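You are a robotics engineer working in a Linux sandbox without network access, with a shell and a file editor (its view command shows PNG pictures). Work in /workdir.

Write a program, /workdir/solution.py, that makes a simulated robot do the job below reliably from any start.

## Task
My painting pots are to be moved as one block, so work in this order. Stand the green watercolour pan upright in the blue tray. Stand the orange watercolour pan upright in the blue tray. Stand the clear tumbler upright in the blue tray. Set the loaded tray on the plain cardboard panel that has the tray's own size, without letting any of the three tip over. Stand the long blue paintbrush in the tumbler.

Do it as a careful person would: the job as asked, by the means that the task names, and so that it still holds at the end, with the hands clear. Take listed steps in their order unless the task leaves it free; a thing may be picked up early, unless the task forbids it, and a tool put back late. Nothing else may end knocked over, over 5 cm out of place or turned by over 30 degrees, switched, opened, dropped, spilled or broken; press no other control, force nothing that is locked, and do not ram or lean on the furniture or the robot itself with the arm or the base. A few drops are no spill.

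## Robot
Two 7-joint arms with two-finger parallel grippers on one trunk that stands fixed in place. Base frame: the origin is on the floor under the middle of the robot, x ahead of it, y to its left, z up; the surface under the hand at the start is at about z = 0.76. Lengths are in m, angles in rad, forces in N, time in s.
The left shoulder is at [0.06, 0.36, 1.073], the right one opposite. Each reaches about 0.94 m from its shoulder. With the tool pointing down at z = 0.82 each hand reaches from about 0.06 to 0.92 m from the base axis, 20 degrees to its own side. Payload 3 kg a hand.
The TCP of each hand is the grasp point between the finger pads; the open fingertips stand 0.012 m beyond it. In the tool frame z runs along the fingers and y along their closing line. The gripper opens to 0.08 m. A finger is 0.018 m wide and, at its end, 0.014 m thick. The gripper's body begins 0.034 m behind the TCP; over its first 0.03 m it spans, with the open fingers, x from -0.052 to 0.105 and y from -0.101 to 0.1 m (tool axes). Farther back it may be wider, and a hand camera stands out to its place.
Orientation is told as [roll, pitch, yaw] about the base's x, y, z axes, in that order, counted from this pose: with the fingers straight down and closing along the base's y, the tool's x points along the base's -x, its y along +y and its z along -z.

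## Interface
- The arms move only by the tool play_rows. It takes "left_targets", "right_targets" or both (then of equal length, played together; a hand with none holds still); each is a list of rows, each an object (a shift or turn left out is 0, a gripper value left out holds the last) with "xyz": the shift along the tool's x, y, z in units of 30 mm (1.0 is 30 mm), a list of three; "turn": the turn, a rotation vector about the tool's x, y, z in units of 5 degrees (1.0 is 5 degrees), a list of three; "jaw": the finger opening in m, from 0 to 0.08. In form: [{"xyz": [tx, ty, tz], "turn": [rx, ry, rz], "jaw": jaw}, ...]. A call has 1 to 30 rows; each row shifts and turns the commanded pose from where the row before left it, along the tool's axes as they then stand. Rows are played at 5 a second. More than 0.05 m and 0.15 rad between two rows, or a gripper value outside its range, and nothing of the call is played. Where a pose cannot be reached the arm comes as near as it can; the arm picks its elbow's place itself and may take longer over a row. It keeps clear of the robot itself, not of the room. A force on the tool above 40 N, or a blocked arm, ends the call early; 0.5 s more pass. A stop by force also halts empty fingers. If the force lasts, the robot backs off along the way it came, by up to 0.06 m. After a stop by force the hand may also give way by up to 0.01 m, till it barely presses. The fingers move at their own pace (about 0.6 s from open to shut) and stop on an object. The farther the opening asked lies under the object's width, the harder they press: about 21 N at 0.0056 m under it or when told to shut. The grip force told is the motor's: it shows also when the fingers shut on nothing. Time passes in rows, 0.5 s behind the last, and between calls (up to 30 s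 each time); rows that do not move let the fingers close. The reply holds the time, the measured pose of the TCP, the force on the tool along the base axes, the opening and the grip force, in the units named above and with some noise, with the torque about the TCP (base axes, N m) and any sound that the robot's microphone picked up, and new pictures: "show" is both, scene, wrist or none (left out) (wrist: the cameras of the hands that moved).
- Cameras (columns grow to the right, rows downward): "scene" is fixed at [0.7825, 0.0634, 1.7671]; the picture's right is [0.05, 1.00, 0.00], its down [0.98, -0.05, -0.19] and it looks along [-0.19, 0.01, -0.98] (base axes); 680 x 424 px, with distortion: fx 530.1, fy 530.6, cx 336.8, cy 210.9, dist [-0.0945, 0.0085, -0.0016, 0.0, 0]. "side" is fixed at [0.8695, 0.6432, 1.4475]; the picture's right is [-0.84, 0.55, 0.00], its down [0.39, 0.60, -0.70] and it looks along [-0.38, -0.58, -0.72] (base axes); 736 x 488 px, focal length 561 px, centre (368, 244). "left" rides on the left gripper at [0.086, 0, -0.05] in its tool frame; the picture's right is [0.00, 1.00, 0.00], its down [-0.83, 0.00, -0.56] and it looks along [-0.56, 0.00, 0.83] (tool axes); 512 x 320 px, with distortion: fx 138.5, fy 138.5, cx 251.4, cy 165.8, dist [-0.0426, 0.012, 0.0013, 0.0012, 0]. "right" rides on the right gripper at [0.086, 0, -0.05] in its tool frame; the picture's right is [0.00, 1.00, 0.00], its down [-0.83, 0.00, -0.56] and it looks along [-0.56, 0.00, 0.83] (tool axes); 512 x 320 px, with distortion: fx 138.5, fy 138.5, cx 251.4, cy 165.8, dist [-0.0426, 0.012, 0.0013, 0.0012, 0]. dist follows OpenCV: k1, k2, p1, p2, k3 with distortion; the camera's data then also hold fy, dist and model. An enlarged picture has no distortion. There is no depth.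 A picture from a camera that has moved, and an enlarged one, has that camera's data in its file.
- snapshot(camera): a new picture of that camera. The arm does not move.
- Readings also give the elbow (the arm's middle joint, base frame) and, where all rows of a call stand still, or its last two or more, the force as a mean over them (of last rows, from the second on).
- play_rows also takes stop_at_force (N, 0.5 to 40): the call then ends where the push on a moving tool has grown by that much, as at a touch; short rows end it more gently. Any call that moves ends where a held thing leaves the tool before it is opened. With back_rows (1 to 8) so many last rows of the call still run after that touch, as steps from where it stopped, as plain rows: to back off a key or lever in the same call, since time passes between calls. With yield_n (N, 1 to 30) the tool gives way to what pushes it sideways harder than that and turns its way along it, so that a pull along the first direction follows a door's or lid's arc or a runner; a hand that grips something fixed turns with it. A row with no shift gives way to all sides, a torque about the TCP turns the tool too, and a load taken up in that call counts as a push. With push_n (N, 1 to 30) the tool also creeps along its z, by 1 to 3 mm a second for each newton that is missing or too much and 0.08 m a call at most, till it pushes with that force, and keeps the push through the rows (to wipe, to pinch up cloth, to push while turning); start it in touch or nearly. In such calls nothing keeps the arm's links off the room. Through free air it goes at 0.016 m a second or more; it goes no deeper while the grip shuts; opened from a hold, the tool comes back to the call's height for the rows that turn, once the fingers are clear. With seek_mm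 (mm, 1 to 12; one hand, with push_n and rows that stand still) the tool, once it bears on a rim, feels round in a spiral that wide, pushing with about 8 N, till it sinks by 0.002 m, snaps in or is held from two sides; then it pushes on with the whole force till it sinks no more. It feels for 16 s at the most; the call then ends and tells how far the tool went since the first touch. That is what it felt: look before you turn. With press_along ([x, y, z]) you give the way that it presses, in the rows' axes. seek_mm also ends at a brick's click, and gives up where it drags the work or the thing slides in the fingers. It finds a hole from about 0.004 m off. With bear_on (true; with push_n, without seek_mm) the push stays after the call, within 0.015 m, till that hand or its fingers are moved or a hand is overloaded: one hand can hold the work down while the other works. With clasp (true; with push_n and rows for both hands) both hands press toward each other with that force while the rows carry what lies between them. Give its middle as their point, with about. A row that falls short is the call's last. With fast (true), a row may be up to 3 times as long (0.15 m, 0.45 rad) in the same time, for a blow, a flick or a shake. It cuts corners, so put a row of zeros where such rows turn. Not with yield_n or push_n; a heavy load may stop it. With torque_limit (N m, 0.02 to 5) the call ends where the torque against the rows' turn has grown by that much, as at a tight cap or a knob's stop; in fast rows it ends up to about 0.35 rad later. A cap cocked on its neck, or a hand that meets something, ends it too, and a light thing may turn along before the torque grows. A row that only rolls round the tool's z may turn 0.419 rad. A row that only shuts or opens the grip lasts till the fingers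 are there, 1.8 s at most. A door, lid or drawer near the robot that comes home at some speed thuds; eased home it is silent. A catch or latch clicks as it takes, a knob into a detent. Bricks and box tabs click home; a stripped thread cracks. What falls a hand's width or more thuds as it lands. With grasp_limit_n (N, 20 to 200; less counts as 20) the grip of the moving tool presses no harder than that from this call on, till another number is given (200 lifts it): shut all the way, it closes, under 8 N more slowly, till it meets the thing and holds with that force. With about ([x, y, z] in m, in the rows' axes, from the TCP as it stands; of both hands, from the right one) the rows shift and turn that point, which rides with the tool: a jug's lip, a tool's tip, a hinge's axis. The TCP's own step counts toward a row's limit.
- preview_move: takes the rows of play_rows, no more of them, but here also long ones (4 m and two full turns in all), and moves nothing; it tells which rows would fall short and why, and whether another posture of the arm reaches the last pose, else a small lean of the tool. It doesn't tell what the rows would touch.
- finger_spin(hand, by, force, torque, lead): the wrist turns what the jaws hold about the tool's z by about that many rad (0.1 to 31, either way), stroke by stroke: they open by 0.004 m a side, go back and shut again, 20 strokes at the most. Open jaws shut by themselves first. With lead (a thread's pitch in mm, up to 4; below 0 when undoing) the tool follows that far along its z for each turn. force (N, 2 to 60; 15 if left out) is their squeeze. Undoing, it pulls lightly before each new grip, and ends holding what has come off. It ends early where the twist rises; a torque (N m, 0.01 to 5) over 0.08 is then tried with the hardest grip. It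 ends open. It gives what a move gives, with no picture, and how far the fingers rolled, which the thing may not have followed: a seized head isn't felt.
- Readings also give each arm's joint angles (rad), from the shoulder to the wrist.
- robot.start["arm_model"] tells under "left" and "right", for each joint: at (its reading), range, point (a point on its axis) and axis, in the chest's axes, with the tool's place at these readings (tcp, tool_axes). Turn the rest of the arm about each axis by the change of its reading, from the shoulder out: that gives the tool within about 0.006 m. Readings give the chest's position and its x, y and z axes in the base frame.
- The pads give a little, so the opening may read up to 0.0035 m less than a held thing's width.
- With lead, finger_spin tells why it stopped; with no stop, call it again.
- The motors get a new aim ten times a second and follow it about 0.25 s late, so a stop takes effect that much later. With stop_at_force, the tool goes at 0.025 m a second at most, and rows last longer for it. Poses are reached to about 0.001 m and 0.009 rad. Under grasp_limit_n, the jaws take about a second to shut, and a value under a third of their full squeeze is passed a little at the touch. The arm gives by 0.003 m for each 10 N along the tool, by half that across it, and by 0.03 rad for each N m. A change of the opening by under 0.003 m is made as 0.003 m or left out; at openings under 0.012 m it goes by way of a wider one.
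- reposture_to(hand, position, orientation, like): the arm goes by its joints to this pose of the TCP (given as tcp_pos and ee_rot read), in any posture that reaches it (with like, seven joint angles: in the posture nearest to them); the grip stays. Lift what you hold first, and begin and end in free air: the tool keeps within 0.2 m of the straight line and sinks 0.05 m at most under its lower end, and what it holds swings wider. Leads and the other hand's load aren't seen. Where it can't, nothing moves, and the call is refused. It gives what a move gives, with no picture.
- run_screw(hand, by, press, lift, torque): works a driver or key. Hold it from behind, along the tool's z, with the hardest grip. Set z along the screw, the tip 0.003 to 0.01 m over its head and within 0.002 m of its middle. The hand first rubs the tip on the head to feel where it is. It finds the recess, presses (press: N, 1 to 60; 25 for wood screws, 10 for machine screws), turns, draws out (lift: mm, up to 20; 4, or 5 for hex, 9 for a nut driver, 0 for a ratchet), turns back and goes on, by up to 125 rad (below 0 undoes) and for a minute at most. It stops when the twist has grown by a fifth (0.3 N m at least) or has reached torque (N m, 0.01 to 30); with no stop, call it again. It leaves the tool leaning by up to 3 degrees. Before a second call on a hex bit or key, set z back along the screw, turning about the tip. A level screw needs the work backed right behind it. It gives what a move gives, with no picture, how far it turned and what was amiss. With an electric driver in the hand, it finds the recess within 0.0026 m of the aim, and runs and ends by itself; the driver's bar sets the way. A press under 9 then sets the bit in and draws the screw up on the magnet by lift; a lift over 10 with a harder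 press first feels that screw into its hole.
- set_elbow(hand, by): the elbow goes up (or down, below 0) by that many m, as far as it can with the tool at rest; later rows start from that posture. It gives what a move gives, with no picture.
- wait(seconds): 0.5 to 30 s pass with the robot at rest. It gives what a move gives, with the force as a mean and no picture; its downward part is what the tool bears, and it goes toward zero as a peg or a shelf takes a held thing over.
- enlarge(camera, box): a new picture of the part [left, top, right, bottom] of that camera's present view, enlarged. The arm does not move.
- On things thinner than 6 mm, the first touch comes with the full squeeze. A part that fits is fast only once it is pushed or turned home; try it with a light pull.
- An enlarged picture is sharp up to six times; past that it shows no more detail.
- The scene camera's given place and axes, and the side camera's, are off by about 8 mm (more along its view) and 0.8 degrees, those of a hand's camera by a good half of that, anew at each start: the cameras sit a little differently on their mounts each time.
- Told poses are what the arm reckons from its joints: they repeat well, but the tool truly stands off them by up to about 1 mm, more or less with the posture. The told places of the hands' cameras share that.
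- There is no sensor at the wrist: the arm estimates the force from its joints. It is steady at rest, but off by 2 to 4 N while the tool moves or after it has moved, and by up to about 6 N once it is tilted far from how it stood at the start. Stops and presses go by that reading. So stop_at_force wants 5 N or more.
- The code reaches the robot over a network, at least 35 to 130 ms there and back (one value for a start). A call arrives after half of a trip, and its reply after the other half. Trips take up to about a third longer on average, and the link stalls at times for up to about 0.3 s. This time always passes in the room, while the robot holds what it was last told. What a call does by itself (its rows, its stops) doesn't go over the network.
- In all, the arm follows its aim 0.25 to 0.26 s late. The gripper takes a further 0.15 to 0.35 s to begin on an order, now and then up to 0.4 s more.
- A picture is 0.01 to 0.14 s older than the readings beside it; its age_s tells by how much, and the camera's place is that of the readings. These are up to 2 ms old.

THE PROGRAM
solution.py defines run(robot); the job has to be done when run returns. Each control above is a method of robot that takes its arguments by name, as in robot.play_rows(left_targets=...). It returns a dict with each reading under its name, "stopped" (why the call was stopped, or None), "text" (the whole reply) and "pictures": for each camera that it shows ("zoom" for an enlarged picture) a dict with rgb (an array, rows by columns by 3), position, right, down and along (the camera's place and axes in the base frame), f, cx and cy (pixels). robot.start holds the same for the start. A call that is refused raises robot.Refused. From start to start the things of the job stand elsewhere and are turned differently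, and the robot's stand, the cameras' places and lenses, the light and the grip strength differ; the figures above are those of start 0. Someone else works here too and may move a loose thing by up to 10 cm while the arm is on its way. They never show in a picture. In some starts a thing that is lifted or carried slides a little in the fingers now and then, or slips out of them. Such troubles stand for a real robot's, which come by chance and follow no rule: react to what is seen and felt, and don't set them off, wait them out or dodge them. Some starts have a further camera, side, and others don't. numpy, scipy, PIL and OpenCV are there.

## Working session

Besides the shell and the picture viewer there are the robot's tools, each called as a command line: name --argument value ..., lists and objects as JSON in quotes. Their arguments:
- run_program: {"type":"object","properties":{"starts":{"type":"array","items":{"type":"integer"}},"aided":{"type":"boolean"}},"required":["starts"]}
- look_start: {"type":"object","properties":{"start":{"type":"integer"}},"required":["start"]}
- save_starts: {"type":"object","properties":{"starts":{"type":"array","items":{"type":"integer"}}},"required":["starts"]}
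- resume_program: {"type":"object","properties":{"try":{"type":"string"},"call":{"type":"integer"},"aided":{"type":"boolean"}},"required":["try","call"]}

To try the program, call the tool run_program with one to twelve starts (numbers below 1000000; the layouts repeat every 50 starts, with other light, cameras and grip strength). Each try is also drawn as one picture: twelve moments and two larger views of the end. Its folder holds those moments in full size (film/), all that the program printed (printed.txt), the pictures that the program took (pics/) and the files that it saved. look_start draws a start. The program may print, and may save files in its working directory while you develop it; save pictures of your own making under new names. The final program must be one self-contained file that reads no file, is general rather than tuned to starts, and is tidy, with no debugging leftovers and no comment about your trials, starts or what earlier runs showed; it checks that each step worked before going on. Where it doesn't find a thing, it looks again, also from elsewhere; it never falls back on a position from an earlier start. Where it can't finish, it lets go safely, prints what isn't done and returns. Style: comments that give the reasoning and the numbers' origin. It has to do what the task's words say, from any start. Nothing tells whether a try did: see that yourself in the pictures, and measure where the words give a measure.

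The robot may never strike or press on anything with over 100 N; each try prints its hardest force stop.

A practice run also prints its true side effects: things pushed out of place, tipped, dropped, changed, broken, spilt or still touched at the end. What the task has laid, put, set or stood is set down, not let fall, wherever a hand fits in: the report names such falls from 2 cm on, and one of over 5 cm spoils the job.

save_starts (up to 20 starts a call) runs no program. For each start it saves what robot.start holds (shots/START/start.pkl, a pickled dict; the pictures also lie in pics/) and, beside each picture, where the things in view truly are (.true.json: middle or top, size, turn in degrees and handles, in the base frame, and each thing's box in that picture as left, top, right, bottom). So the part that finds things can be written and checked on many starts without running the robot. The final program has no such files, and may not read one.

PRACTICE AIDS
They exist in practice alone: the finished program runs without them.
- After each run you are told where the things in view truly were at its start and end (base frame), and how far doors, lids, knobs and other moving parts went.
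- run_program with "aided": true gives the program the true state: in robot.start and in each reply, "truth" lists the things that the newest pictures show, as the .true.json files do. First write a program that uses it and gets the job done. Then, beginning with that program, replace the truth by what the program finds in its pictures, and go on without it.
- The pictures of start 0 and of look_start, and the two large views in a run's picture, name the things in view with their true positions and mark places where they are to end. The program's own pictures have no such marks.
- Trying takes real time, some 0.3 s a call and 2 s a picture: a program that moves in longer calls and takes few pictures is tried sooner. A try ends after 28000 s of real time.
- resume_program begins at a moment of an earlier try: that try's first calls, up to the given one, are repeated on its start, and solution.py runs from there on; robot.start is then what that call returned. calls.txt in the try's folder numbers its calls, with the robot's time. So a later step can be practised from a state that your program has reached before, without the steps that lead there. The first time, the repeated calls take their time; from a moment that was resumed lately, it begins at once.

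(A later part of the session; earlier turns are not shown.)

```bash
cd /workdir; cat src/30_model.py
```

```text
# ----------------------------------------------------------------------------------------------
# What the arms reach and what the hands touch
# ----------------------------------------------------------------------------------------------

TOOL_DOWN = np.diag([-1.0, 1.0, -1.0])
SIDE = {"left": 1.0, "right": -1.0}


class Grip:
    """A pose of the tool with its closing line level. The yaw isn't wrapped, so that it also tells
    how far the wrist is wound. A tilt above 0 lifts the hand's camera."""

    def __init__(self, pos, yaw, tilt=0.0):
        self.pos, self.yaw, self.tilt = np.array(pos, float), float(yaw), float(tilt)
        self.pose = Pose(pos, about_z(yaw) @ TOOL_DOWN @ about_y(tilt))

    @classmethod
    def nearest(cls, pose, yaw):
        """The grip nearest to a pose of the tool, wound like the given yaw."""
        closing = pose.axes[:, 1]
        yaw += wrap(np.arctan2(-closing[0], closing[1]) - yaw)
        fingers = pose.axes[:, 2] @ about_z(yaw)
        return cls(pose.pos, yaw, np.arctan2(-fingers[0], -fingers[2]))

    def shifted(self, by):
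        return Grip(self.pos + by, self.yaw, self.tilt)

    def backed(self, distance):
        return self.shifted(-distance * self.pose.axes[:, 2])

    def backed_to(self, z):
        """Drawn back along the fingers till the TCP is at least that high."""
        return self.backed(max(z - self.pos[2], 0.0) / np.cos(self.tilt))

    def at_height(self, z):
        return self.shifted((z - self.pos[2]) * UP)

    def toward(self, other, share):
        return Grip(self.pos + share * (other.pos - self.pos), self.yaw + share * (other.yaw - self.yaw),
                    self.tilt + share * (other.tilt - self.tilt))


def strain(hand, grip):
    """How hard a grip is for the arm with its elbow up: about 0 when easy, inf when out of reach.
    The lengths and ranges are those of robot.start["arm_model"]."""
    upper, fore, fore_offset, wrist_offset, tool_length = 0.327, 0.393, 0.212, 0.088, 0.207
    x, y, z = grip.pose.axes.T
    flange = grip.pos - tool_length * z - [0.06, 0.36 * SIDE[hand], 1.073]
    forearm = flange
    for _ in range(5):
        outward = unit(forearm - z * (forearm @ z))
        wrist = flange - wrist_offset * outward
        span = np.linalg.norm(wrist)
        dip = fore_offset + np.arccos(min((span ** 2 + fore ** 2 - upper ** 2) / (2 * span * fore), 1.0))
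        line = wrist / span
        forearm = np.cos(dip) * line - np.sin(dip) * unit(UP - line * line[2])
    bend = np.arccos(np.clip(forearm @ z, -1, 1))
    rough = grip.yaw - np.arctan2(flange[1], flange[0])
    roll = SIDE[hand] * (rough + wrap(np.arctan2(-outward @ y, -outward @ x) - rough))
    spare_reach = upper + fore - span
    spare_roll = min(roll + 3.648, 2.077 - roll)
    if spare_reach < 0.011 or spare_roll < 0.15 or span < 0.3 or bend > 2.6:
        return np.inf
    # A forearm in line with the tool makes the wrist swing about, so that counts as well.
    return (ramp(-spare_reach, -0.05, -0.011) + ramp(-spare_roll, -0.6, -0.15)
            + 2 * ramp(-bend, -0.55, -0.15))


def windings(hand, grip):
    """The same pose with the wrist wound either way, as far as the arm reaches it, with its strain."""
    yaws = (wrap(grip.yaw) + turns * 2 * np.pi for turns in (-1, 0, 1))
    grips = [Grip(grip.pos, yaw, grip.tilt) for yaw in yaws if -4.9 < yaw * SIDE[hand] < 2.6]
    return [(effort, each) for each in grips if (effort := strain(hand, each)) < np.inf]


def box(x, y, z):
    return np.mean([x, y, z], 1), np.ptp([x, y, z], axis=1) / 2


# The hand's parts in the tool's axes, measured in side views: the body (narrower at its end), the
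# block opposite the camera, the camera, its stalk, and the wrist.
HAND_BODY = [box((-0.018, 0.018), (-0.101, 0.101), (-0.045, -0.034)),
             box((-0.022, 0.022), (-0.103, 0.103), (-0.125, -0.045)),
             box((-0.053, -0.02), (-0.018, 0.018), (-0.085, -0.043)),
             box((0.072, 0.107), (-0.016, 0.016), (-0.085, -0.047)),
             box((0.02, 0.08), (-0.008, 0.008), (-0.098, -0.066)),
             box((-0.06, 0.06), (-0.09, 0.09), (-0.25, -0.11))]


def finger_boxes(opening):
    """A finger is 0.014 thick at the pad and grows outward from there to 0.026."""
    steps = ((0.009, 0.015, (-0.009, 0.012)), (0.0095, 0.021, (-0.016, -0.009)), (0.011, 0.027, (-0.034, -0.016)))
    return [box((-half, half), (side * opening / 2, side * (opening / 2 + thick)), z)
            for half, thick, z in steps for side in (-1, 1)]


def distance_to(boxes, pose, points):
    if not len(points):
        return 1.0
    centres, halves = np.swapaxes(boxes, 0, 1)
    return box_distance(pose.inverse()(points)[:, None] - centres, halves).min()


def surface_points(name):
    """Points on the parts of a thing that a hand could meet, in the thing's frame."""
    if name in PANS:
        rings = [(r, PAN_HEIGHT) for r in (PAN_RADIUS, 0.011)] + [(PAN_RADIUS, 0.009), (PAN_RADIUS, 0.0)]
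        return np.vstack([circle_outline(r, z, 28)[0] for r, z in rings])
    if name == "tumbler":
        return np.vstack([circle_outline(TUMBLER_FOOT_RADIUS + share * (TUMBLER_RADIUS - TUMBLER_FOOT_RADIUS),
                                         share * TUMBLER_HEIGHT, 32)[0] for share in np.linspace(0, 1, 7)])
    if name == "tray":
        edges = ((0, TRAY_HEIGHT), (TRAY_WALL, TRAY_HEIGHT), (0, 0.0))
        return np.vstack([rectangle_outline(np.subtract(TRAY_HALF, inset), 0.002, z)[0] for inset, z in edges])
    if name == "brush":
        x = np.linspace(-BRUSH_HALF, BRUSH_HALF, 30)[:, None] * [1.0, 0, 0]
        return np.vstack([x + [0, side * BRUSH_RADIUS, z] for side in (-1, 1) for z in (0, 2 * BRUSH_RADIUS)])
    return np.empty((0, 3))


SURFACES = {name: surface_points(name) for name in THINGS}


def cloud(things, without=()):
    return np.vstack([np.empty((0, 3))] + [pose(SURFACES[name]) for name, pose in things.items()
                                           if name not in without])


def room(grip, opening, others, own):
    """The room that the hand has at a grip, and on its way there along the fingers. The body, which
    comes down on things, is held to 4 mm more than the fingers, which only slide past them."""
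    fingers = finger_boxes(opening)
    near = others[np.linalg.norm(others - grip.pos, axis=1) < 0.11]
    least = distance_to(HAND_BODY, grip.pose, own)
    for back in (0.0, 0.02, 0.05) if grip.tilt else (0.0,):
        at = grip.backed(back).pose
        least = min(least, distance_to(fingers, at, near), distance_to(HAND_BODY, at, others) - 0.004)
    return least


def lies_in(tray, pose, radius):
    """Whether a round thing at this pose is within the tray's walls."""
    return box_distance(tray.inverse()(pose.pos)[:2], TRAY_HALF) < -0.7 * radius


def radius_of(pot):
    return PAN_RADIUS if pot in PANS else TUMBLER_FOOT_RADIUS + 0.001


def contents(things):
    tray = things.get("tray")
    return [pot for pot in POTS if tray and pot in things and lies_in(tray, things[pot], radius_of(pot))]


def after_move(things, name, pose):
    """The things' poses once one has been moved; what stands in the tray goes with it."""
    moved = dict(things, **{name: pose})
    if name == "tray":
        moved.update({pot: pose @ things["tray"].inverse() @ things[pot] for pot in contents(things)})
    return moved


# ----------------------------------------------------------------------------------------------
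# Planning: where the pots stand in the tray, and which hand takes a thing how
# ----------------------------------------------------------------------------------------------

# Openings for going round a thing and for letting it go, and the widths read while it is held.
JAWS = {"pan": (0.066, 0.049, (0.038, 0.047)), "tumbler": (0.08, 0.08, (0.056, 0.068)),
        "tray": (0.014, 0.014, (0.0012, 0.007)), "brush": (0.03, 0.03, (0.004, 0.013))}
PAN_GRASP_Z = 0.019        # fingertips 7 mm above the pan's foot, so they stay off the tray's floor
TUMBLER_GRASP_Z = 0.066    # leaves the body 15 mm above the rim
PINCH_Z = 0.022            # the whole pad on the tray's wall, the fingertips 3 mm off its floor
PINCH_TILT = 0.42          # leans the body off the tumbler and lifts the camera over its rim
PINCH_GAP = 0.045          # from the tumbler's middle to the pinch, along the tray, at that tilt
BRUSH_GRASP_X = 0.028      # the handle's thickest part: 0.14 from its end, well clear of the rim later
BRUSH_GRASP_Z = 0.0138     # fingertips 2 mm above the table
BRUSH_TIP = np.array([-BRUSH_HALF, 0, BRUSH_RADIUS])    # the handle's end, in the brush's frame
BRUSH_LEAN = np.radians(30)    # it comes to rest at 36 degrees; this leaves 5 mm to wall and rim
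BRUSH_TIP_OFFSET = 0.02        # from the tumbler's axis, at that lean
LEAST_ROOM = 0.0005


def jaws(name):
    return JAWS["pan" if name in PANS else name]


def layout_gaps(slots, closing, pinch, done):
    """All gaps in a loaded tray that is pinched by its wall at -y with the tumbler toward +x: between
    pots and walls, round the fingers as they set each pan down, and round the pinching finger."""
    inner = np.subtract(TRAY_HALF, TRAY_WALL)
    finger = np.array([pinch + 0.001, 0.0105 - inner[1]])
    gaps = [slots["tumbler"][0] - pinch - PINCH_GAP + 0.0035]
    for pot in POTS:
        gaps.append(box_distance(slots[pot] - finger, (0.012, 0.0105)) - radius_of(pot))
        if pot not in done:
            gaps += [*(inner - radius_of(pot) - slots[pot]), *(inner - radius_of(pot) + slots[pot])]
    for a, b in itertools.combinations(POTS, 2):
        if a not in done or b not in done:
            gaps.append(np.linalg.norm(slots[a] - slots[b]) - radius_of(a) - radius_of(b) + 0.001 * (b == "tumbler"))
    half = np.array([jaws(PANS[0])[1] / 2 + 0.015, 0.009])
    for pan, other, angle in zip(PANS, PANS[::-1], closing):
        if pan not in done:
            axes = about_z(angle)[:2, :2]
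            corners = slots[pan] + (half * [[1, 1], [1, -1], [-1, 1], [-1, -1]]) @ axes.T
            gaps += [*(inner - corners).ravel(), *(inner + corners).ravel()]
            if other in done or pan == PANS[1]:
                gaps.append(box_distance((slots[other] - slots[pan]) @ axes, half) - PAN_RADIUS)
    return np.array(gaps)


def best_layout(standing, guess):
    """Places for the missing pots that make the smallest gap as wide as can be. `standing` has the
    places of the others. Returns that gap, all places, and the pinch's place along the tray."""
    def unpack(mm):
        slots = {pot: standing.get(pot, mm[2 * i:2 * i + 2] / 1000) for i, pot in enumerate(POTS)}
        return slots, mm[6:8] / 30, mm[8] / 1000

    # A pinch nearer to the tumbler twists less, which is worth a little of the gap.
    result = minimize(lambda mm: -mm[9] - 0.02 * mm[8], np.append(guess, 0.0), method="SLSQP",
                      constraints={"type": "ineq",
                                   "fun": lambda mm: 1000 * layout_gaps(*unpack(mm), standing) - mm[9]},
                      bounds=[(None, None)] * 8 + [(-50, 20), (None, 4.0)], options={"maxiter": 60, "ftol": 1e-3})
    slots, closing, pinch = unpack(result.x)
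    return layout_gaps(slots, closing, pinch, standing).min(), slots, pinch


@functools.lru_cache(maxsize=None)
def layouts(standing):
    """The ways to fill the tray, given ((pot, x, y), ...) of what stands in it, in the tray's frame.
    Each is (cost, places, pinch), the pinch as (place along the tray, tumbler's end, wall's side).

    The tray is too wide for the jaws, so it is pinched by a long wall, as near to the tumbler's
    weight as the hand's body allows. The guesses (in mm) are the roomiest packing for that, with
    3.5 mm all round, and the next best: both pans side by side, and the pinch beyond them."""
    middle, end, beside = (-6, 21, 85), (-46, -4, 47), (-29, 21, 94)
    found = []
    for (a, b, tumbler, pinch), along, across in itertools.product(
            [(middle, end, (37, -12), -7), (end, middle, (37, -12), -7),
             (beside, (-7, -21, 90), (37, 12), -45), ((-7, -21, 90), beside, (37, 12), -45)], (1, -1), (1, -1)):
        mirror = np.array([along, across])
        gap, slots, pinch = best_layout({pot: mirror * [x, y] for pot, x, y in standing},
                                        [*a[:2], *b[:2], *tumbler, a[2], b[2], pinch])
        if gap > -0.001:
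            cost = 1000 * max(0.003 - gap, 0) + 100 * (slots["tumbler"][0] - pinch - PINCH_GAP)
            found.append((cost, {pot: mirror * slot for pot, slot in slots.items()}, (along * pinch, along, -across)))
    return sorted(found, key=lambda each: each[0])


def pinch_at(tray, x, end, side, tilt=PINCH_TILT):
    """The grip on the tray's long wall at that side, with the hand's camera toward that end."""
    return Grip(tray([x, side * (TRAY_HALF[1] - TRAY_WALL / 2), PINCH_Z]), tray.yaw + np.pi * (end > 0), tilt)


def grasps(name, things, tilts):
    """The grips by which a thing can be taken where it is, each with a cost."""
    pose = things[name]
    if name in POTS:
        height = PAN_GRASP_Z if name in PANS else TUMBLER_GRASP_Z
        return [(4 * abs(tilt), Grip(pose.pos + height * UP, yaw, tilt))
                for tilt in tilts for yaw in pose.yaw + np.radians(np.arange(0, 360, 12))]
    if name == "brush":
        return [(4 * abs(tilt) + 20 * abs(x - BRUSH_GRASP_X),
                 Grip(pose([x, 0, BRUSH_GRASP_Z + 0.008 * abs(tilt)]), pose.yaw + turn, tilt))
                for x in (BRUSH_GRASP_X, 0.005) for turn in (np.pi, 0.0) for tilt in tilts]
    # Rough weights in kg, from the things' sizes: only the balance point matters.
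    weights = {"tray": 0.06, "tumbler": 0.2, PANS[0]: 0.03, PANS[1]: 0.03}
    load = ["tray"] + contents(things)
    balance = np.average([pose.inverse()(things[each].pos)[0] for each in load], weights=[weights[each] for each in load])
    tilts = (PINCH_TILT,) if "tumbler" in load else tilts
    return [(60 * abs(x - balance) + abs(tilt), pinch_at(pose, x, end, side, tilt))
            for x in np.arange(-0.051, 0.052, 0.003) for end in (1, -1) for side in (1, -1) for tilt in tilts]


def tightness(gap, wanted):
    return np.inf if gap < LEAST_ROOM else 3 * max(1 - gap / wanted, 0.0)


Transfer = collections.namedtuple("Transfer", "cost hand pick place goal")


def opening_for(name, things):
    """How wide the jaws go round a thing: no wider than for letting go if it stands in the tray."""
    wide, narrow, _ = jaws(name)
    return narrow if name in contents(things) else wide


def usable(name, things, options, hands):
    """Those of the (cost, grip) options that a hand reaches and has room for, as (cost, hand, grip)."""
    opening = opening_for(name, things)
    wanted = 0.003 if name == "tray" or name in contents(things) else 0.012
    others = cloud(things, [name])
    others = others[np.linalg.norm(others - things[name].pos, axis=1) < 0.22]
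    own = things[name](SURFACES[name])
    found = []
    for cost, grip in options:
        reached = [(hand, effort, each) for hand in hands for effort, each in windings(hand, grip)
                   if strain(hand, each.backed_to(TRAVEL_Z)) < np.inf]
        if reached:
            cost += tightness(room(grip, opening, others, own), wanted)
            found += [(cost + effort, hand, each) for hand, effort, each in reached if cost < np.inf]
    return sorted(found, key=lambda each: each[0])


def placings(name, things, goal, hand, grip):
    """How a hand that holds a thing by that grip can set it down at the goal: (cost, grip)."""
    there = after_move(things, name, goal)
    if name in POTS:
        # A round thing may be turned on the way.
        options = grasps(name, there, [grip.tilt])
    else:
        options = [(0.0, Grip.nearest(goal @ things[name].inverse() @ grip.pose, grip.yaw))]
    found = [(cost, place) for cost, _, place in usable(name, there, options, [hand])]
    if name == "brush" and goal.tilt > 0.5:
        found = [(cost + more, place) for cost, place in found
                 if (more := strain(hand, place.shifted(0.1 * UP)) + strain(hand, place.backed(0.08))) < np.inf]
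    return found


def transfers(name, things, goals, options=None):
    """The ways to bring a thing to any of the goal poses with one hand, the best first. The hand
    points straight down unless only a tilted one gets there."""
    found = []
    for tilts in ((0.0,), (-0.3, 0.3)):
        picks = usable(name, things, options or grasps(name, things, tilts), HANDS)
        for goal in goals:
            known = {}
            for cost, hand, pick in picks if name in POTS else picks[:16]:
                key = (hand, pick.tilt) if name in POTS else pick
                if key not in known:
                    known[key] = placings(name, things, goal, hand, pick)
                found += [Transfer(cost + more + 0.2 * abs(place.yaw - pick.yaw), hand, pick, place, goal)
                          for more, place in known[key]]
        if found or options:
            break
    return sorted(found, key=lambda each: each.cost)


def panel_goals(panel):
    return [Pose.level(panel.pos + PANEL_HEIGHT * UP, panel.yaw + turn) for turn in (0, np.pi)]


def slot_pose(tray, slot):
    return Pose.level(tray([*slot, TRAY_FLOOR]), tray.yaw)


def standing_brush(tumbler, direction, lean=BRUSH_LEAN, offset=BRUSH_TIP_OFFSET):
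    """The brush leaning that way, with its handle's end on the tumbler's floor at the far side."""
    axes = about_z(direction) @ about_y(lean - np.pi / 2)
    tip = tumbler.pos + about_z(direction) @ [-offset, 0, TUMBLER_FLOOR + 0.003]
    return Pose(tip - axes @ BRUSH_TIP, axes)


def brush_goals(tumbler):
    return [standing_brush(tumbler, direction) for direction in np.radians(np.arange(0, 360, 15))]


def loading_plan(things, staying):
    """The best (cost, places) with which all pots but the staying ones can be brought in and the
    tray then be carried to the panel; the cost is inf if there's no way from where things are."""
    tray = things["tray"]
    standing = tuple((pot, *np.round(tray.inverse()(things[pot].pos)[:2], 4)) for pot in staying)
    missing = [pot for pot in POTS if pot not in staying]
    best = np.inf, None
    for cost, slots, pinch in layouts(standing):
        loaded = dict(things, **{pot: slot_pose(tray, slots[pot]) for pot in missing})
        stages = [("tray", loaded, panel_goals(things["panel"]), [(0.0, pinch_at(tray, *pinch))])]
        state = things
        for pot in missing:
            stages.append((pot, state, [loaded[pot]], None))
            state = dict(state, **{pot: loaded[pot]})
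        for name, state, goals, options in stages:
            if cost < best[0]:
                ways = transfers(name, state, goals, options)
                cost += ways[0].cost if ways else np.inf
        if cost < best[0]:
            best = cost, slots
    return best


def carry_lift(name):
    """A tumbler that slips has to fall clear of the fingers (they reach 31 mm down it), or they would
    drag it over. The tray is kept lowest, since nothing in it may tip."""
    return {"tumbler": 0.042, "tray": 0.016}.get(name, 0.025)


def carrying_way(name, things, clutter, start, end):
    """Grips that carry a held thing from start to above the end, no higher than it takes to pass
    over everything with 7 mm to spare: should the thing slip, it hasn't far to fall."""
    own = np.vstack([things[each](SURFACES[each]) for each in [name] + contents(things) * (name == "tray")])
    frame = Pose.level(things[name].pos, start.yaw if name in POTS else things[name].yaw)
    local = frame.inverse()(own)
    shape = [box(*zip(local.min(0) * [1, 1, 0], local.max(0)))]
    held = start.pose.inverse() @ frame
    others = np.vstack([cloud(things, [name] + contents(things) * (name == "tray")), clutter])
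    hand = HAND_BODY + finger_boxes(jaws(name)[2][1])
    count = 2 + int(np.linalg.norm(end.pos - start.pos) / 0.015 + abs(end.yaw - start.yaw) / 0.1
                    + abs(end.tilt - start.tilt) / 0.1)
    way = [start.toward(end, share) for share in np.linspace(0, 1, count)]
    # Heights count from where the thing's lowest point would touch the table.
    grounds = [grip.pos[2] + TABLE_Z - (grip.pose @ held)(local)[:, 2].min() for grip in way]
    lifts, lift = [], max(carry_lift(name), start.pos[2] - grounds[0] - 0.002)
    for grip, ground in zip(way, grounds):
        near = others[np.linalg.norm(others[:, :2] - grip.pos[:2], axis=1) < 0.25]
        while lift < 0.15:
            at = grip.at_height(ground + lift).pose
            if min(distance_to(hand, at, near), distance_to(shape, at @ held, near)) > 0.007:
                break
            lift += 0.002
        lifts.append(lift)
    # The climb begins early, by at most 12 mm from one grip to the next.
    lifts = [max(lifts[k] - 0.012 * max(k - i - 1, 0) for k in range(i, count)) for i in range(count)]
    return [grip.at_height(ground + lift) for grip, ground, lift in zip(way, grounds, lifts)]
```

```bash
cd /workdir; cat src/40_robot.py
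```

```text
# ----------------------------------------------------------------------------------------------
# Moving and looking
# ----------------------------------------------------------------------------------------------

# Mean shift and turn per row. A move starts and ends softly, so its peak is 1.5 times that,
# which still is within a row's limits of 0.05 m and 0.15 rad.
BRISK, STEADY, GENTLE, CREEPING = (0.03, 0.09), (0.018, 0.07), (0.01, 0.04), (0.003, 0.02)
TOUCH_N = 7.0    # the force reading drifts by up to 4 N in a move


class Arms:
    def __init__(self, robot):
        self.robot = robot
        self.reading = dict(robot.start)

    def call(self, control, **arguments):
        try:
            reply = getattr(self.robot, control)(**arguments)
        except self.robot.Refused as refusal:
            raise Trouble(f"{control} was refused: {refusal}") from None
        self.reading.update(reply)
        return reply

    def tool(self, hand):
        turn = Rotation.from_euler("xyz", self.reading[hand + "_ee_rot"]).as_matrix()
        return Pose(self.reading[hand + "_tcp_pos"], turn @ TOOL_DOWN)

    def grip(self, hand):
        """The tool's pose as a grip. The last joint's angle tells how far the wrist is wound."""
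        tool = self.tool(hand)
        bearing = np.arctan2(tool.pos[1] - 0.36 * SIDE[hand], tool.pos[0] - 0.06)
        return Grip.nearest(tool, bearing + SIDE[hand] * self.reading[hand + "_joint angles"][6])

    def gap(self, hand):
        return self.reading[hand + "_finger_gap"]

    def rows(self, hand, grips):
        """The rows that lead from the measured pose through these grips."""
        poses = [self.tool(hand)] + [grip.pose for grip in grips]
        steps = [before.inverse() @ after for before, after in zip(poses, poses[1:])]
        return [{"xyz": (step.pos / 0.03).tolist(),
                 "turn": (Rotation.from_matrix(step.axes).as_rotvec() / np.radians(5)).tolist()} for step in steps]

    def move(self, hand, way, pace=BRISK, jaw=None, touch=None):
        """Goes through the grips of `way`. Returns why the arm stopped early, or None. With `touch`
        it stops at that force, and goes at 0.025 m/s at most."""
        way = [self.grip(hand)] + list(way)
        lengths = [max(np.linalg.norm(b.pos - a.pos) / pace[0],
                       np.hypot(b.yaw - a.yaw, b.tilt - a.tilt) / pace[1], 1e-6) for a, b in zip(way, way[1:])]
        marks = np.cumsum([0.0] + lengths)
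        shares = np.linspace(0, 1, int(marks[-1]) + 2)[1:]
        places = np.interp(marks[-1] * shares ** 2 * (3 - 2 * shares), marks, np.arange(len(way)))
        legs = np.minimum(places.astype(int), len(way) - 2)
        rows = self.rows(hand, [way[leg].toward(way[leg + 1], place - leg) for leg, place in zip(legs, places)])
        if jaw is not None:
            rows[0]["jaw"] = jaw
        guard = {"stop_at_force": touch} if touch else {}
        for first in range(0, len(rows), 30):
            stopped = self.call("play_rows", **{hand + "_targets": rows[first:first + 30]}, **guard)["stopped"]
            if stopped:
                return stopped
        return None

    def miss(self, hand, grip):
        """How far the tool is from a grip; a turn counts by what it does 0.1 m from the TCP."""
        error = self.tool(hand).inverse() @ grip.pose
        return max(np.linalg.norm(error.pos), 0.1 * Rotation.from_matrix(error.axes).magnitude())

    def go(self, hand, way, pace=BRISK, jaw=None, touch=None, within=0.006):
        """A move that has to get there. What is missing at the end is made up in small steps."""
        stopped = self.move(hand, way, pace, jaw, touch)
        for _ in range(2):
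            if not stopped and within < self.miss(hand, way[-1]) < 0.02:
                stopped = self.move(hand, way[-1:], GENTLE, touch=touch)
        if stopped or self.miss(hand, way[-1]) > max(within, 0.003):
            raise Trouble(f"the {hand} hand didn't get where it was sent ({stopped or 'it fell short'})")

    def set_jaw(self, hand, opening):
        self.call("play_rows", **{hand + "_targets": [{"jaw": opening}]})
        return self.gap(hand)

    def can_follow(self, hand, way):
        text = self.call("preview_move", **{hand + "_targets": self.rows(hand, way)})["text"]
        return "fall short" not in text


class Eyes:
    def __init__(self, arms):
        self.arms = arms
        pictures = arms.robot.start["pictures"]
        self.mounts = {camera: np.zeros(6) for camera in pictures}
        self.first = {camera: View(picture, camera, self.mounts[camera]) for camera, picture in pictures.items()}
        self.first_tool = {hand: arms.tool(hand) for hand in HANDS}
        self.fixed = [camera for camera in pictures if camera not in HANDS]

    def snapshot(self, camera):
        return View(self.arms.call("snapshot", camera=camera)["pictures"][camera], camera, self.mounts[camera])

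    def zoom(self, camera, points):
        """A picture enlarged to these points, or None if most of them are out of the camera's sight."""
        whole = self.first[camera]
        if camera in HANDS:
            points = (self.first_tool[camera] @ self.arms.tool(camera).inverse())(points)
        pixels = whole.project(points)
        shown = whole.inside(pixels)
        if shown.mean() < 0.6:
            return None
        full = np.array(whole.rgb.shape[1::-1])
        low, high = pixels[shown].min(0), pixels[shown].max(0)
        share = max(np.max((high - low + 6) / full), 1 / 6)
        if share > 0.7:
            return self.snapshot(camera)
        corner = np.clip((low + high - share * full) / 2, 0, (1 - share) * full)
        frame = [int(edge) for edge in (*corner, *(corner + share * full))]
        return View(self.arms.call("enlarge", camera=camera, box=frame)["pictures"]["zoom"], camera, self.mounts[camera])

    def zoom_on(self, camera, name, pose, margin):
        outline = SHAPES[name].outline(pose.inverse()(pose.pos + UP))[0]
        return self.zoom(camera, (pose(outline) + circle_outline(margin, 0.0, 8)[0][:, None]).reshape(-1, 3))
```

```bash
cd /workdir; cat src/50_job.py
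```

```text
# ----------------------------------------------------------------------------------------------
# The job
# ----------------------------------------------------------------------------------------------

PARKED = {hand: Grip([0.38, 0.5 * SIDE[hand], 1.05], 0.0) for hand in HANDS}
FINE = (0.006, 0.003, 0.002, 0.002)    # how far a fit looks for edges when the pose is nearly known
NEAR, FAR = 0.015, 0.12                # how far off a thing is looked for: by my error, or if moved
MOVED = 0.005                          # a thing that is off by more than this calls for a new plan


def survey_grips(hand):
    """Three views of that hand's half of the table, turned so as to tell the mounting errors apart."""
    return [Grip([x, y * SIDE[hand], z], yaw * SIDE[hand])
            for x, y, z, yaw in ((0.6, 0.28, 0.97, 1.0), (0.66, 0.22, 0.93, -0.4), (0.6, 0.16, 0.97, -1.8))]


def around(pose, reach):
    return [(middle - reach, middle + reach) for middle in pose.pos[:2]]


def displacement(name, before, after):
    """How far the outline of a thing has moved."""
    period = SHAPES[name].period
    turn = wrap(after.yaw - before.yaw, period) if period else 0.0
    return np.linalg.norm(after.pos - before.pos) + abs(turn) * 0.08


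class Job:
    def __init__(self, robot):
        self.arms = Arms(robot)
        self.eyes = Eyes(self.arms)
        self.things = {}         # the pose of each thing whose place is known
        self.floor = grid(*WORK_AREA, TABLE_Z, 0.005)
        self.bare = None         # which cells of that grid were seen as bare table
        self.clutter = np.empty((0, 3))
        self.failed = []         # grips that went wrong
        self.trying = []
        self.holding = None

    # ---- Knowing where things are ----

    def survey(self):
        views = list(self.eyes.first.values())
        for hand in HANDS:
            for grip in survey_grips(hand):
                self.travel(hand, grip)
                views.append(self.eyes.snapshot(hand))
        agreeing = calibrate(views, self.eyes.mounts)
        print("agreeing", agreeing)
        for name in ("tray", "panel", "brush") + POTS:
            found, best = None, 0.0
            for view in views[::-1]:
                if best < 0.9:
                    pose, share = detect(view, SHAPES[name], TABLE_Z)
                    if share > best:
                        found, best = pose, share
            if found:
                self.things[name] = found
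        self.map_table(views)

    def map_table(self, views):
        """Table is bare where any view shows it so: the arms hide some of it from each."""
        def seen_through(points):
            clear = np.zeros(points.shape[:2], bool)
            for view in views:
                table, shown = view.sample(colour_map(view, "table"), points)
                clear |= shown & (table > 0.5) & (unit(view.pos - points)[..., 2] > 0.4)
            for name, pose in self.things.items():
                half = np.abs(SURFACES["tray" if name == "panel" else name][:, :2]).max(0)
                clear |= box_distance(pose.inverse()(points)[..., :2], half) < 0.006
            return cv2.morphologyEx(clear.astype(np.uint8), cv2.MORPH_OPEN, np.ones((3, 3), np.uint8))

        self.bare = seen_through(self.floor)
        top = cv2.fillConvexPoly(np.zeros_like(self.bare), cv2.convexHull(cv2.findNonZero(self.bare)), 1)
        # What no view sees through at 0.02 m up counts as 0.03 m high, like the sanding block.
        tall = cv2.erode(top, np.ones((9, 9), np.uint8)) > (self.bare | seen_through(self.floor + 0.02 * UP))
        self.clutter = self.floor[tall] + 0.03 * UP

    def ground(self, name, pose):
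        """The height of what a thing at this place stands on."""
        tray, panel = self.things.get("tray"), self.things.get("panel")
        if name in POTS and tray and lies_in(tray, pose, radius_of(name)):
            return tray.pos[2] + TRAY_FLOOR
        if name != "panel" and panel and box_distance(panel.inverse()(pose.pos)[:2], TRAY_HALF) < 0:
            return TABLE_Z + PANEL_HEIGHT
        return TABLE_Z

    def note(self, name, pose):
        """Takes over a newly measured pose. What stands in the tray has gone along with it."""
        if name in self.things:
            period, yaw = SHAPES[name].period, self.things[name].yaw
            pose = Pose.level(pose.pos, yaw + (wrap(pose.yaw - yaw, period) if period else 0.0))
            if displacement(name, self.things[name], pose) > 0.002:
                self.things = after_move(self.things, name, pose)
        self.things[name] = pose

    def sight(self, camera, name, pose, reach):
        """The thing's pose, if an enlarged picture shows it within `reach` of the given one."""
        shape = SHAPES[name]
        view = self.eyes.zoom_on(camera, name, pose, reach)
        if view is None:
            return None
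        found, share = fit(view, shape, pose, FINE)
        if share < 0.85 or not shape.has_colour(view, found):
            found, share = detect(view, shape, pose.pos[2], around(pose, reach))
        return found and fit(view, shape, found.shifted((self.ground(name, found) - found.pos[2]) * UP), FINE)[0]

    def look(self, camera, name, pose=None, ignoring=0.0):
        """Looks for a thing where it should be, then as far around as someone may have moved it.
        Notes its pose, unless that has changed by less than `ignoring`. Returns whether it was seen."""
        pose = pose or self.things[name]
        found = self.sight(camera, name, pose, NEAR)
        if found is None:
            found = self.sight(camera, name, pose, FAR)
            found = found and (self.sight(camera, name, found, NEAR) or found)
        if found and displacement(name, pose, found) >= ignoring:
            self.note(name, found)
        return found is not None

    def check_neighbours(self, hand, name, spot):
        """Makes sure of whatever could be in the hand's way at that spot, had it been moved by 0.1 m.
        Seen from the side their places are rough, so only a clear change counts."""
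        others = [other for other in ("tray", "brush") + POTS
                  if other in self.things and other != name and other not in contents(self.things)
                  and np.linalg.norm(self.things[other].pos[:2] - spot[:2])
                  < (0.26 if other == "tumbler" else 0.14 + SHAPES[other].size)]
        view = self.eyes.snapshot(hand) if others else None
        for other in others:
            if fit(view, SHAPES[other], self.things[other], FINE)[1] < 0.6:
                self.look(hand, other, ignoring=0.012)

    def inspect(self, name, pose):
        """Takes a hand's camera over a place and looks for the thing there."""
        options = [(effort + 0.2 * abs(grip.yaw - self.arms.grip(hand).yaw) + 5 * abs(tilt), hand, grip)
                   for hand in HANDS for tilt in (0.0, -0.4) for yaw in np.radians(np.arange(0, 360, 30))
                   for effort, grip in windings(hand, Grip(pose.pos * [1, 1, 0] + about_z(yaw) @ [0.04, 0, 0]
                                                           + (TRAVEL_Z + 0.04) * UP, yaw, tilt))]
        if not options:
            return False
        _, hand, grip = min(options, key=lambda each: each[0])
        self.travel(hand, grip)
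        return self.look(hand, name, pose)

    def overviews(self):
        """Ever more pictures of the table: first the fixed cameras', in enlarged parts, then the hands'."""
        self.park(*HANDS)
        for camera, y in itertools.product(self.eyes.fixed, (-0.15, 0.15, -0.42, 0.42)):
            view = self.eyes.zoom(camera, grid((0.42, 0.85), (y - 0.2, y + 0.21), TABLE_Z + 0.04, 0.05).reshape(-1, 3))
            if view:
                yield view
        for hand, y in (("right", -0.05), ("right", -0.25), ("right", -0.48), ("left", 0.1), ("left", 0.3), ("left", 0.5)):
            for x in (0.56, 0.72):
                self.travel(hand, Grip([x, y, 0.95], 0.0))
                yield self.eyes.snapshot(hand)

    def search(self, name):
        for view in self.overviews():
            pose, _ = detect(view, SHAPES[name], TABLE_Z)
            if pose and self.inspect(name, pose):
                return
        raise Trouble(f"the {name} is nowhere to be seen")

    def make_sure_of(self, name):
        if not self.inspect(name, self.things[name]):
            self.lose(name)

    def lose(self, name):
        del self.things[name]
        raise Trouble(f"the {name} isn't where it should be")

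    # ---- Handling ----

    def travel(self, hand, goal, jaw=None):
        """Brings an empty hand to a grip over the table, with the other hand out of the way."""
        self.park(*(other for other in HANDS if other != hand))
        self.fly(hand, goal, jaw)

    def park(self, *hands):
        for hand in hands:
            if self.arms.miss(hand, PARKED[hand]) > 0.03:
                self.fly(hand, PARKED[hand])

    def fly(self, hand, goal, jaw=None):
        tops = np.append(cloud(self.things)[:, 2], 0.0)
        height = max(TRAVEL_Z, tops.max() + 0.045)
        start = self.arms.grip(hand).backed_to(TRAVEL_Z)
        way = [start] + [grip.at_height(max(height, grip.pos[2])) for grip in (start, goal)] + [goal]
        self.arms.go(hand, way, jaw=jaw)

    def choose(self, name, ways):
        """The best of the transfers that isn't like one that went wrong."""
        def cost(way):
            return way.cost + 3 * sum(np.linalg.norm(grip.pos - bad.pos) < 0.015 and abs(grip.yaw - bad.yaw) < 0.4
                                      for bad in self.failed for grip in (way.pick, way.place))

        if not ways:
            raise Trouble(f"no hand can move the {name} from where it is")
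        return min(ways, key=cost)

    def take(self, name, goals):
        """Picks a way to bring a thing to one of `goals()`, and grasps it. Returns that transfer."""
        for _ in range(6):
            planned = dict(self.things)
            way = self.choose(name, transfers(name, self.things, goals()))
            hand, self.trying = way.hand, [way.pick]
            self.travel(hand, way.pick.backed_to(TRAVEL_Z + 0.02 * (name == "tumbler")), opening_for(name, self.things))
            if not self.look(hand, name):
                self.lose(name)
            self.check_neighbours(hand, name, way.pick.pos)
            if any(displacement(each, planned[each], self.things[each]) > MOVED for each in planned):
                continue
            pick = Grip.nearest(self.things[name] @ planned[name].inverse() @ way.pick.pose, way.pick.yaw)
            if not self.arms.can_follow(hand, [pick] + [pick.at_height(pick.pos[2] + 0.04).toward(
                    way.place.shifted(0.04 * UP), share) for share in np.linspace(0, 1, 6)] + [way.place]):
                self.failed += [way.pick, way.place]
                continue
            # The fingertips halt above the thing for a last look, as it may be moved till the end.
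            top = self.things[name](SURFACES[name])[:, 2].max()
            self.arms.go(hand, [pick.backed_to(top + 0.03)], STEADY, touch=TOUCH_N, within=0.001)
            seen = self.sight(hand, name, self.things[name], NEAR)
            if seen is None and name != "tray" or seen and displacement(name, self.things[name], seen) > MOVED:
                continue
            self.arms.go(hand, [pick], GENTLE, touch=TOUCH_N, within=0.0015)
            self.holding = Hold(name, hand, self.arms.tool(hand).inverse() @ self.things[name], pick)
            self.arms.set_jaw(hand, 0.0)
            self.check_hold()
            self.follow(pick.shifted(carry_lift(name) * UP), pace=GENTLE)
            return way._replace(pick=pick)
        raise Trouble(f"the {name} doesn't stay in one place")

    def in_fingers(self):
        least, most = jaws(self.holding.name)[2]
        return least < self.arms.gap(self.holding.hand) < most

    def check_hold(self):
        name, hand = self.holding.name, self.holding.hand
        if not self.in_fingers():
            raise Trouble(f"the {name} isn't between the fingers")
        self.eyes.zoom_on(hand, name, self.things[name], 0.02)

    def follow_hand(self):
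        """Notes that the held thing is where the hand has it."""
        name, hand, pose, _ = self.holding
        self.things = after_move(self.things, name, self.arms.tool(hand) @ pose)

    def follow(self, *way, pace):
        try:
            self.arms.go(self.holding.hand, way, pace, within=0.001)
        finally:
            self.follow_hand()
        self.check_hold()

    def carry(self, end, pace):
        name, hand = self.holding.name, self.holding.hand
        way = carrying_way(name, self.things, self.clutter, self.arms.grip(hand), end)
        if name == "tray":
            for part in np.array_split(np.array(way), 1 + len(way) // 14):
                self.follow(*part, pace=pace)
        else:
            self.follow(*way, pace=pace)

    def set_down(self, place):
        """Lowers the held thing till it touches or is there, lets go and backs off."""
        name, hand = self.holding.name, self.holding.hand
        self.trying = [place]
        self.arms.go(hand, [place.at_height(self.arms.tool(hand).pos[2])], GENTLE, within=0.001)
        stopped = self.arms.move(hand, [place.shifted(0.008 * UP)], GENTLE, touch=TOUCH_N)
        stopped = stopped or self.arms.move(hand, [place], CREEPING, touch=TOUCH_N)
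        self.follow_hand()
        if not self.in_fingers() or self.arms.tool(hand).pos[2] > place.pos[2] + 0.007:
            raise Trouble(f"the {name} met something on its way down")
        self.release()

    def release(self):
        name, hand = self.holding.name, self.holding.hand
        pose = self.things[name]
        self.things = after_move(self.things, name, Pose.level([*pose.pos[:2], self.ground(name, pose)], pose.yaw))
        self.arms.set_jaw(hand, opening_for(name, self.things))
        self.holding, self.trying = None, []
        self.arms.go(hand, [self.arms.grip(hand).backed_to(TRAVEL_Z + 0.03)], STEADY)

    # ---- The steps ----

    def load(self, pot):
        """Stands a pot in the tray, in the place that the best plan for all of them gives it."""
        staying = [each for each in contents(self.things) if each != pot]
        cost, slots = loading_plan(self.things, staying)
        if slots is None:
            return self.relocate("tray", lambda things: loading_plan(things, staying)[0] < np.inf)
        way = self.take(pot, lambda: [slot_pose(self.things["tray"], slots[pot])])
        hand, place = way.hand, way.place
        for _ in range(4):
            self.carry(place, STEADY)
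            before = self.things["tray"]
            self.watch_tray(hand)
            goal = slot_pose(self.things["tray"], slots[pot])
            if displacement("tray", before, self.things["tray"]) < MOVED:
                place = place.shifted(goal.pos - way.goal.pos)
                break
            options = placings(pot, self.things, goal, hand, way.pick)
            if not options:
                raise Trouble("the tray was moved out of the hand's reach")
            place = min(options, key=lambda each: each[0] + 0.2 * abs(each[1].yaw - place.yaw))[1]
            way = way._replace(goal=goal)
        self.set_down(place)
        self.look(hand, "tray")
        if not self.look(hand, pot):
            self.lose(pot)

    def watch_tray(self, hand):
        """Measures the tray from right above it, where the held pot hides a part of it."""
        view = self.eyes.zoom_on(hand, "tray", self.things["tray"], 0.015)
        found, share = fit(view, SHAPES["tray"], self.things["tray"], FINE) if view else (None, 0.0)
        if share > 0.5:
            self.note("tray", found)
        elif not self.look(hand, "tray"):
            self.lose("tray")

    def move_tray(self):
        self.make_sure_of("panel")
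        way = self.take("tray", lambda: panel_goals(self.things["panel"]))
        place = Grip.nearest(way.goal @ self.holding.pose.inverse(), way.place.yaw)
        self.carry(place, GENTLE)
        self.set_down(place)
        if not self.look(way.hand, "tray"):
            self.lose("tray")
        for pot in POTS:
            if not self.look(way.hand, pot):
                self.lose(pot)

    def stand_brush(self):
        way = self.take("brush", lambda: brush_goals(self.things["tumbler"]))
        hand = way.hand
        place = Grip.nearest(way.goal @ self.holding.pose.inverse(), way.place.yaw)
        lean = unit(way.goal.axes[:, 0] * [1, 1, 0])
        entry = place.shifted(BRUSH_TIP_OFFSET * lean + 0.088 * UP)
        self.carry(entry, STEADY)
        self.arms.go(hand, [entry], GENTLE, within=0.001)
        self.eyes.snapshot(hand)
        self.eyes.zoom_on("scene", "tumbler", self.things["tumbler"], 0.1)
        self.arms.go(hand, [entry.shifted(-0.035 * UP), place], GENTLE, touch=TOUCH_N)
        self.follow_hand()
        self.eyes.snapshot(hand)
        self.arms.set_jaw(hand, 0.04)
        self.holding = None
        self.arms.go(hand, [place.backed(0.08)], STEADY)
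        self.eyes.snapshot(hand)

    def relocate(self, name, helps):
        """Sets a thing on a free spot of the table from which the job can go on."""
        for goal in free_spots(name, self.things, self.floor, self.bare)[:60]:
            if transfers(name, self.things, [goal]) and helps(after_move(self.things, name, goal)):
                way = self.take(name, lambda: [goal])
                place = Grip.nearest(goal @ self.holding.pose.inverse(), way.place.yaw) if name not in POTS else way.place
                self.carry(place, GENTLE)
                self.set_down(place)
                if not self.look(way.hand, name):
                    self.lose(name)
                return
        raise Trouble(f"there's no free spot for the {name}")

    def recover(self):
        """After a trouble: lets go safely of what is held and lifts the hands."""
        self.failed += self.trying
        self.trying = []
        if self.holding:
            name, hand = self.holding.name, self.holding.hand
            self.eyes.snapshot(hand)
            self.eyes.zoom_on(self.eyes.fixed[-1], name, self.things[name], 0.1)
            if self.in_fingers():
                origin = self.holding.origin
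                if np.linalg.norm(self.arms.tool(hand).pos[:2] - origin.pos[:2]) > 0.01 and name != "tray":
                    here = self.arms.grip(hand).shifted(0.02 * UP)
                    self.arms.move(hand, [here, origin.at_height(here.pos[2])], STEADY)
                self.arms.move(hand, [self.arms.grip(hand).at_height(origin.pos[2])], GENTLE, touch=TOUCH_N)
                self.follow_hand()
            self.release()
            if not self.inspect(name, self.things[name]):
                del self.things[name]

    def next_step(self):
        """The first step that isn't done, as (what it is, how to do it); None if all are done."""
        for name in THINGS:
            if name not in self.things:
                return f"finding the {name}", lambda: self.search(name)
        for pot in POTS:
            if pot not in contents(self.things):
                return f"standing the {pot} in the tray", lambda: self.load(pot)
        if displacement("tray", panel_goals(self.things["panel"])[0], self.things["tray"]) > 0.008:
            return "setting the tray on the panel", self.move_tray
        if self.things["brush"].tilt < 0.5:
            return "standing the brush in the tumbler", self.stand_brush
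        return None

    def run(self):
        self.survey()
        for _ in range(16):
            step = self.next_step()
            if step is None:
                break
            print("Now", step[0])
            try:
                step[1]()
            except Trouble as trouble:
                print("Trouble:", trouble)
                if "nowhere" in str(trouble):
                    break
                self.recover()
        self.park(*HANDS)


Hold = collections.namedtuple("Hold", "name hand pose origin")


def free_spots(name, things, floor, bare):
    """Poses on bare table with 0.03 m to spare all round, those nearest to the middle first."""
    others = cloud(things, [name] + contents(things) * (name == "tray"))
    if "panel" in things:
        others = np.vstack([others, things["panel"](SURFACES["tray"])])
    free = bare & (cKDTree(others[:, :2]).query(floor[..., :2])[0] > 0.005)
    spare = cv2.distanceTransform(np.pad(free.astype(np.uint8), 1), cv2.DIST_L2, 5)[1:-1, 1:-1] * 0.005
    period = SHAPES[name].period
    spots = []
    for yaw in np.arange(0, period, np.pi / 6) if period else [0.0]:
        shape = SURFACES[name] @ about_z(yaw).T
        for middle in floor[::4, ::4][spare[::4, ::4] > 0.03]:
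            cells = np.round((middle + shape - floor[0, 0])[:, :2] / 0.005).astype(int)
            if spare[tuple(np.clip(cells, 0, np.subtract(spare.shape, 1)).T)].min() > 0.02:
                spots.append(Pose.level(middle, yaw))
    return sorted(spots, key=lambda spot: np.linalg.norm(spot.pos[:2] - [0.58, 0.0]))


def run(robot):
    Job(robot).run()
```

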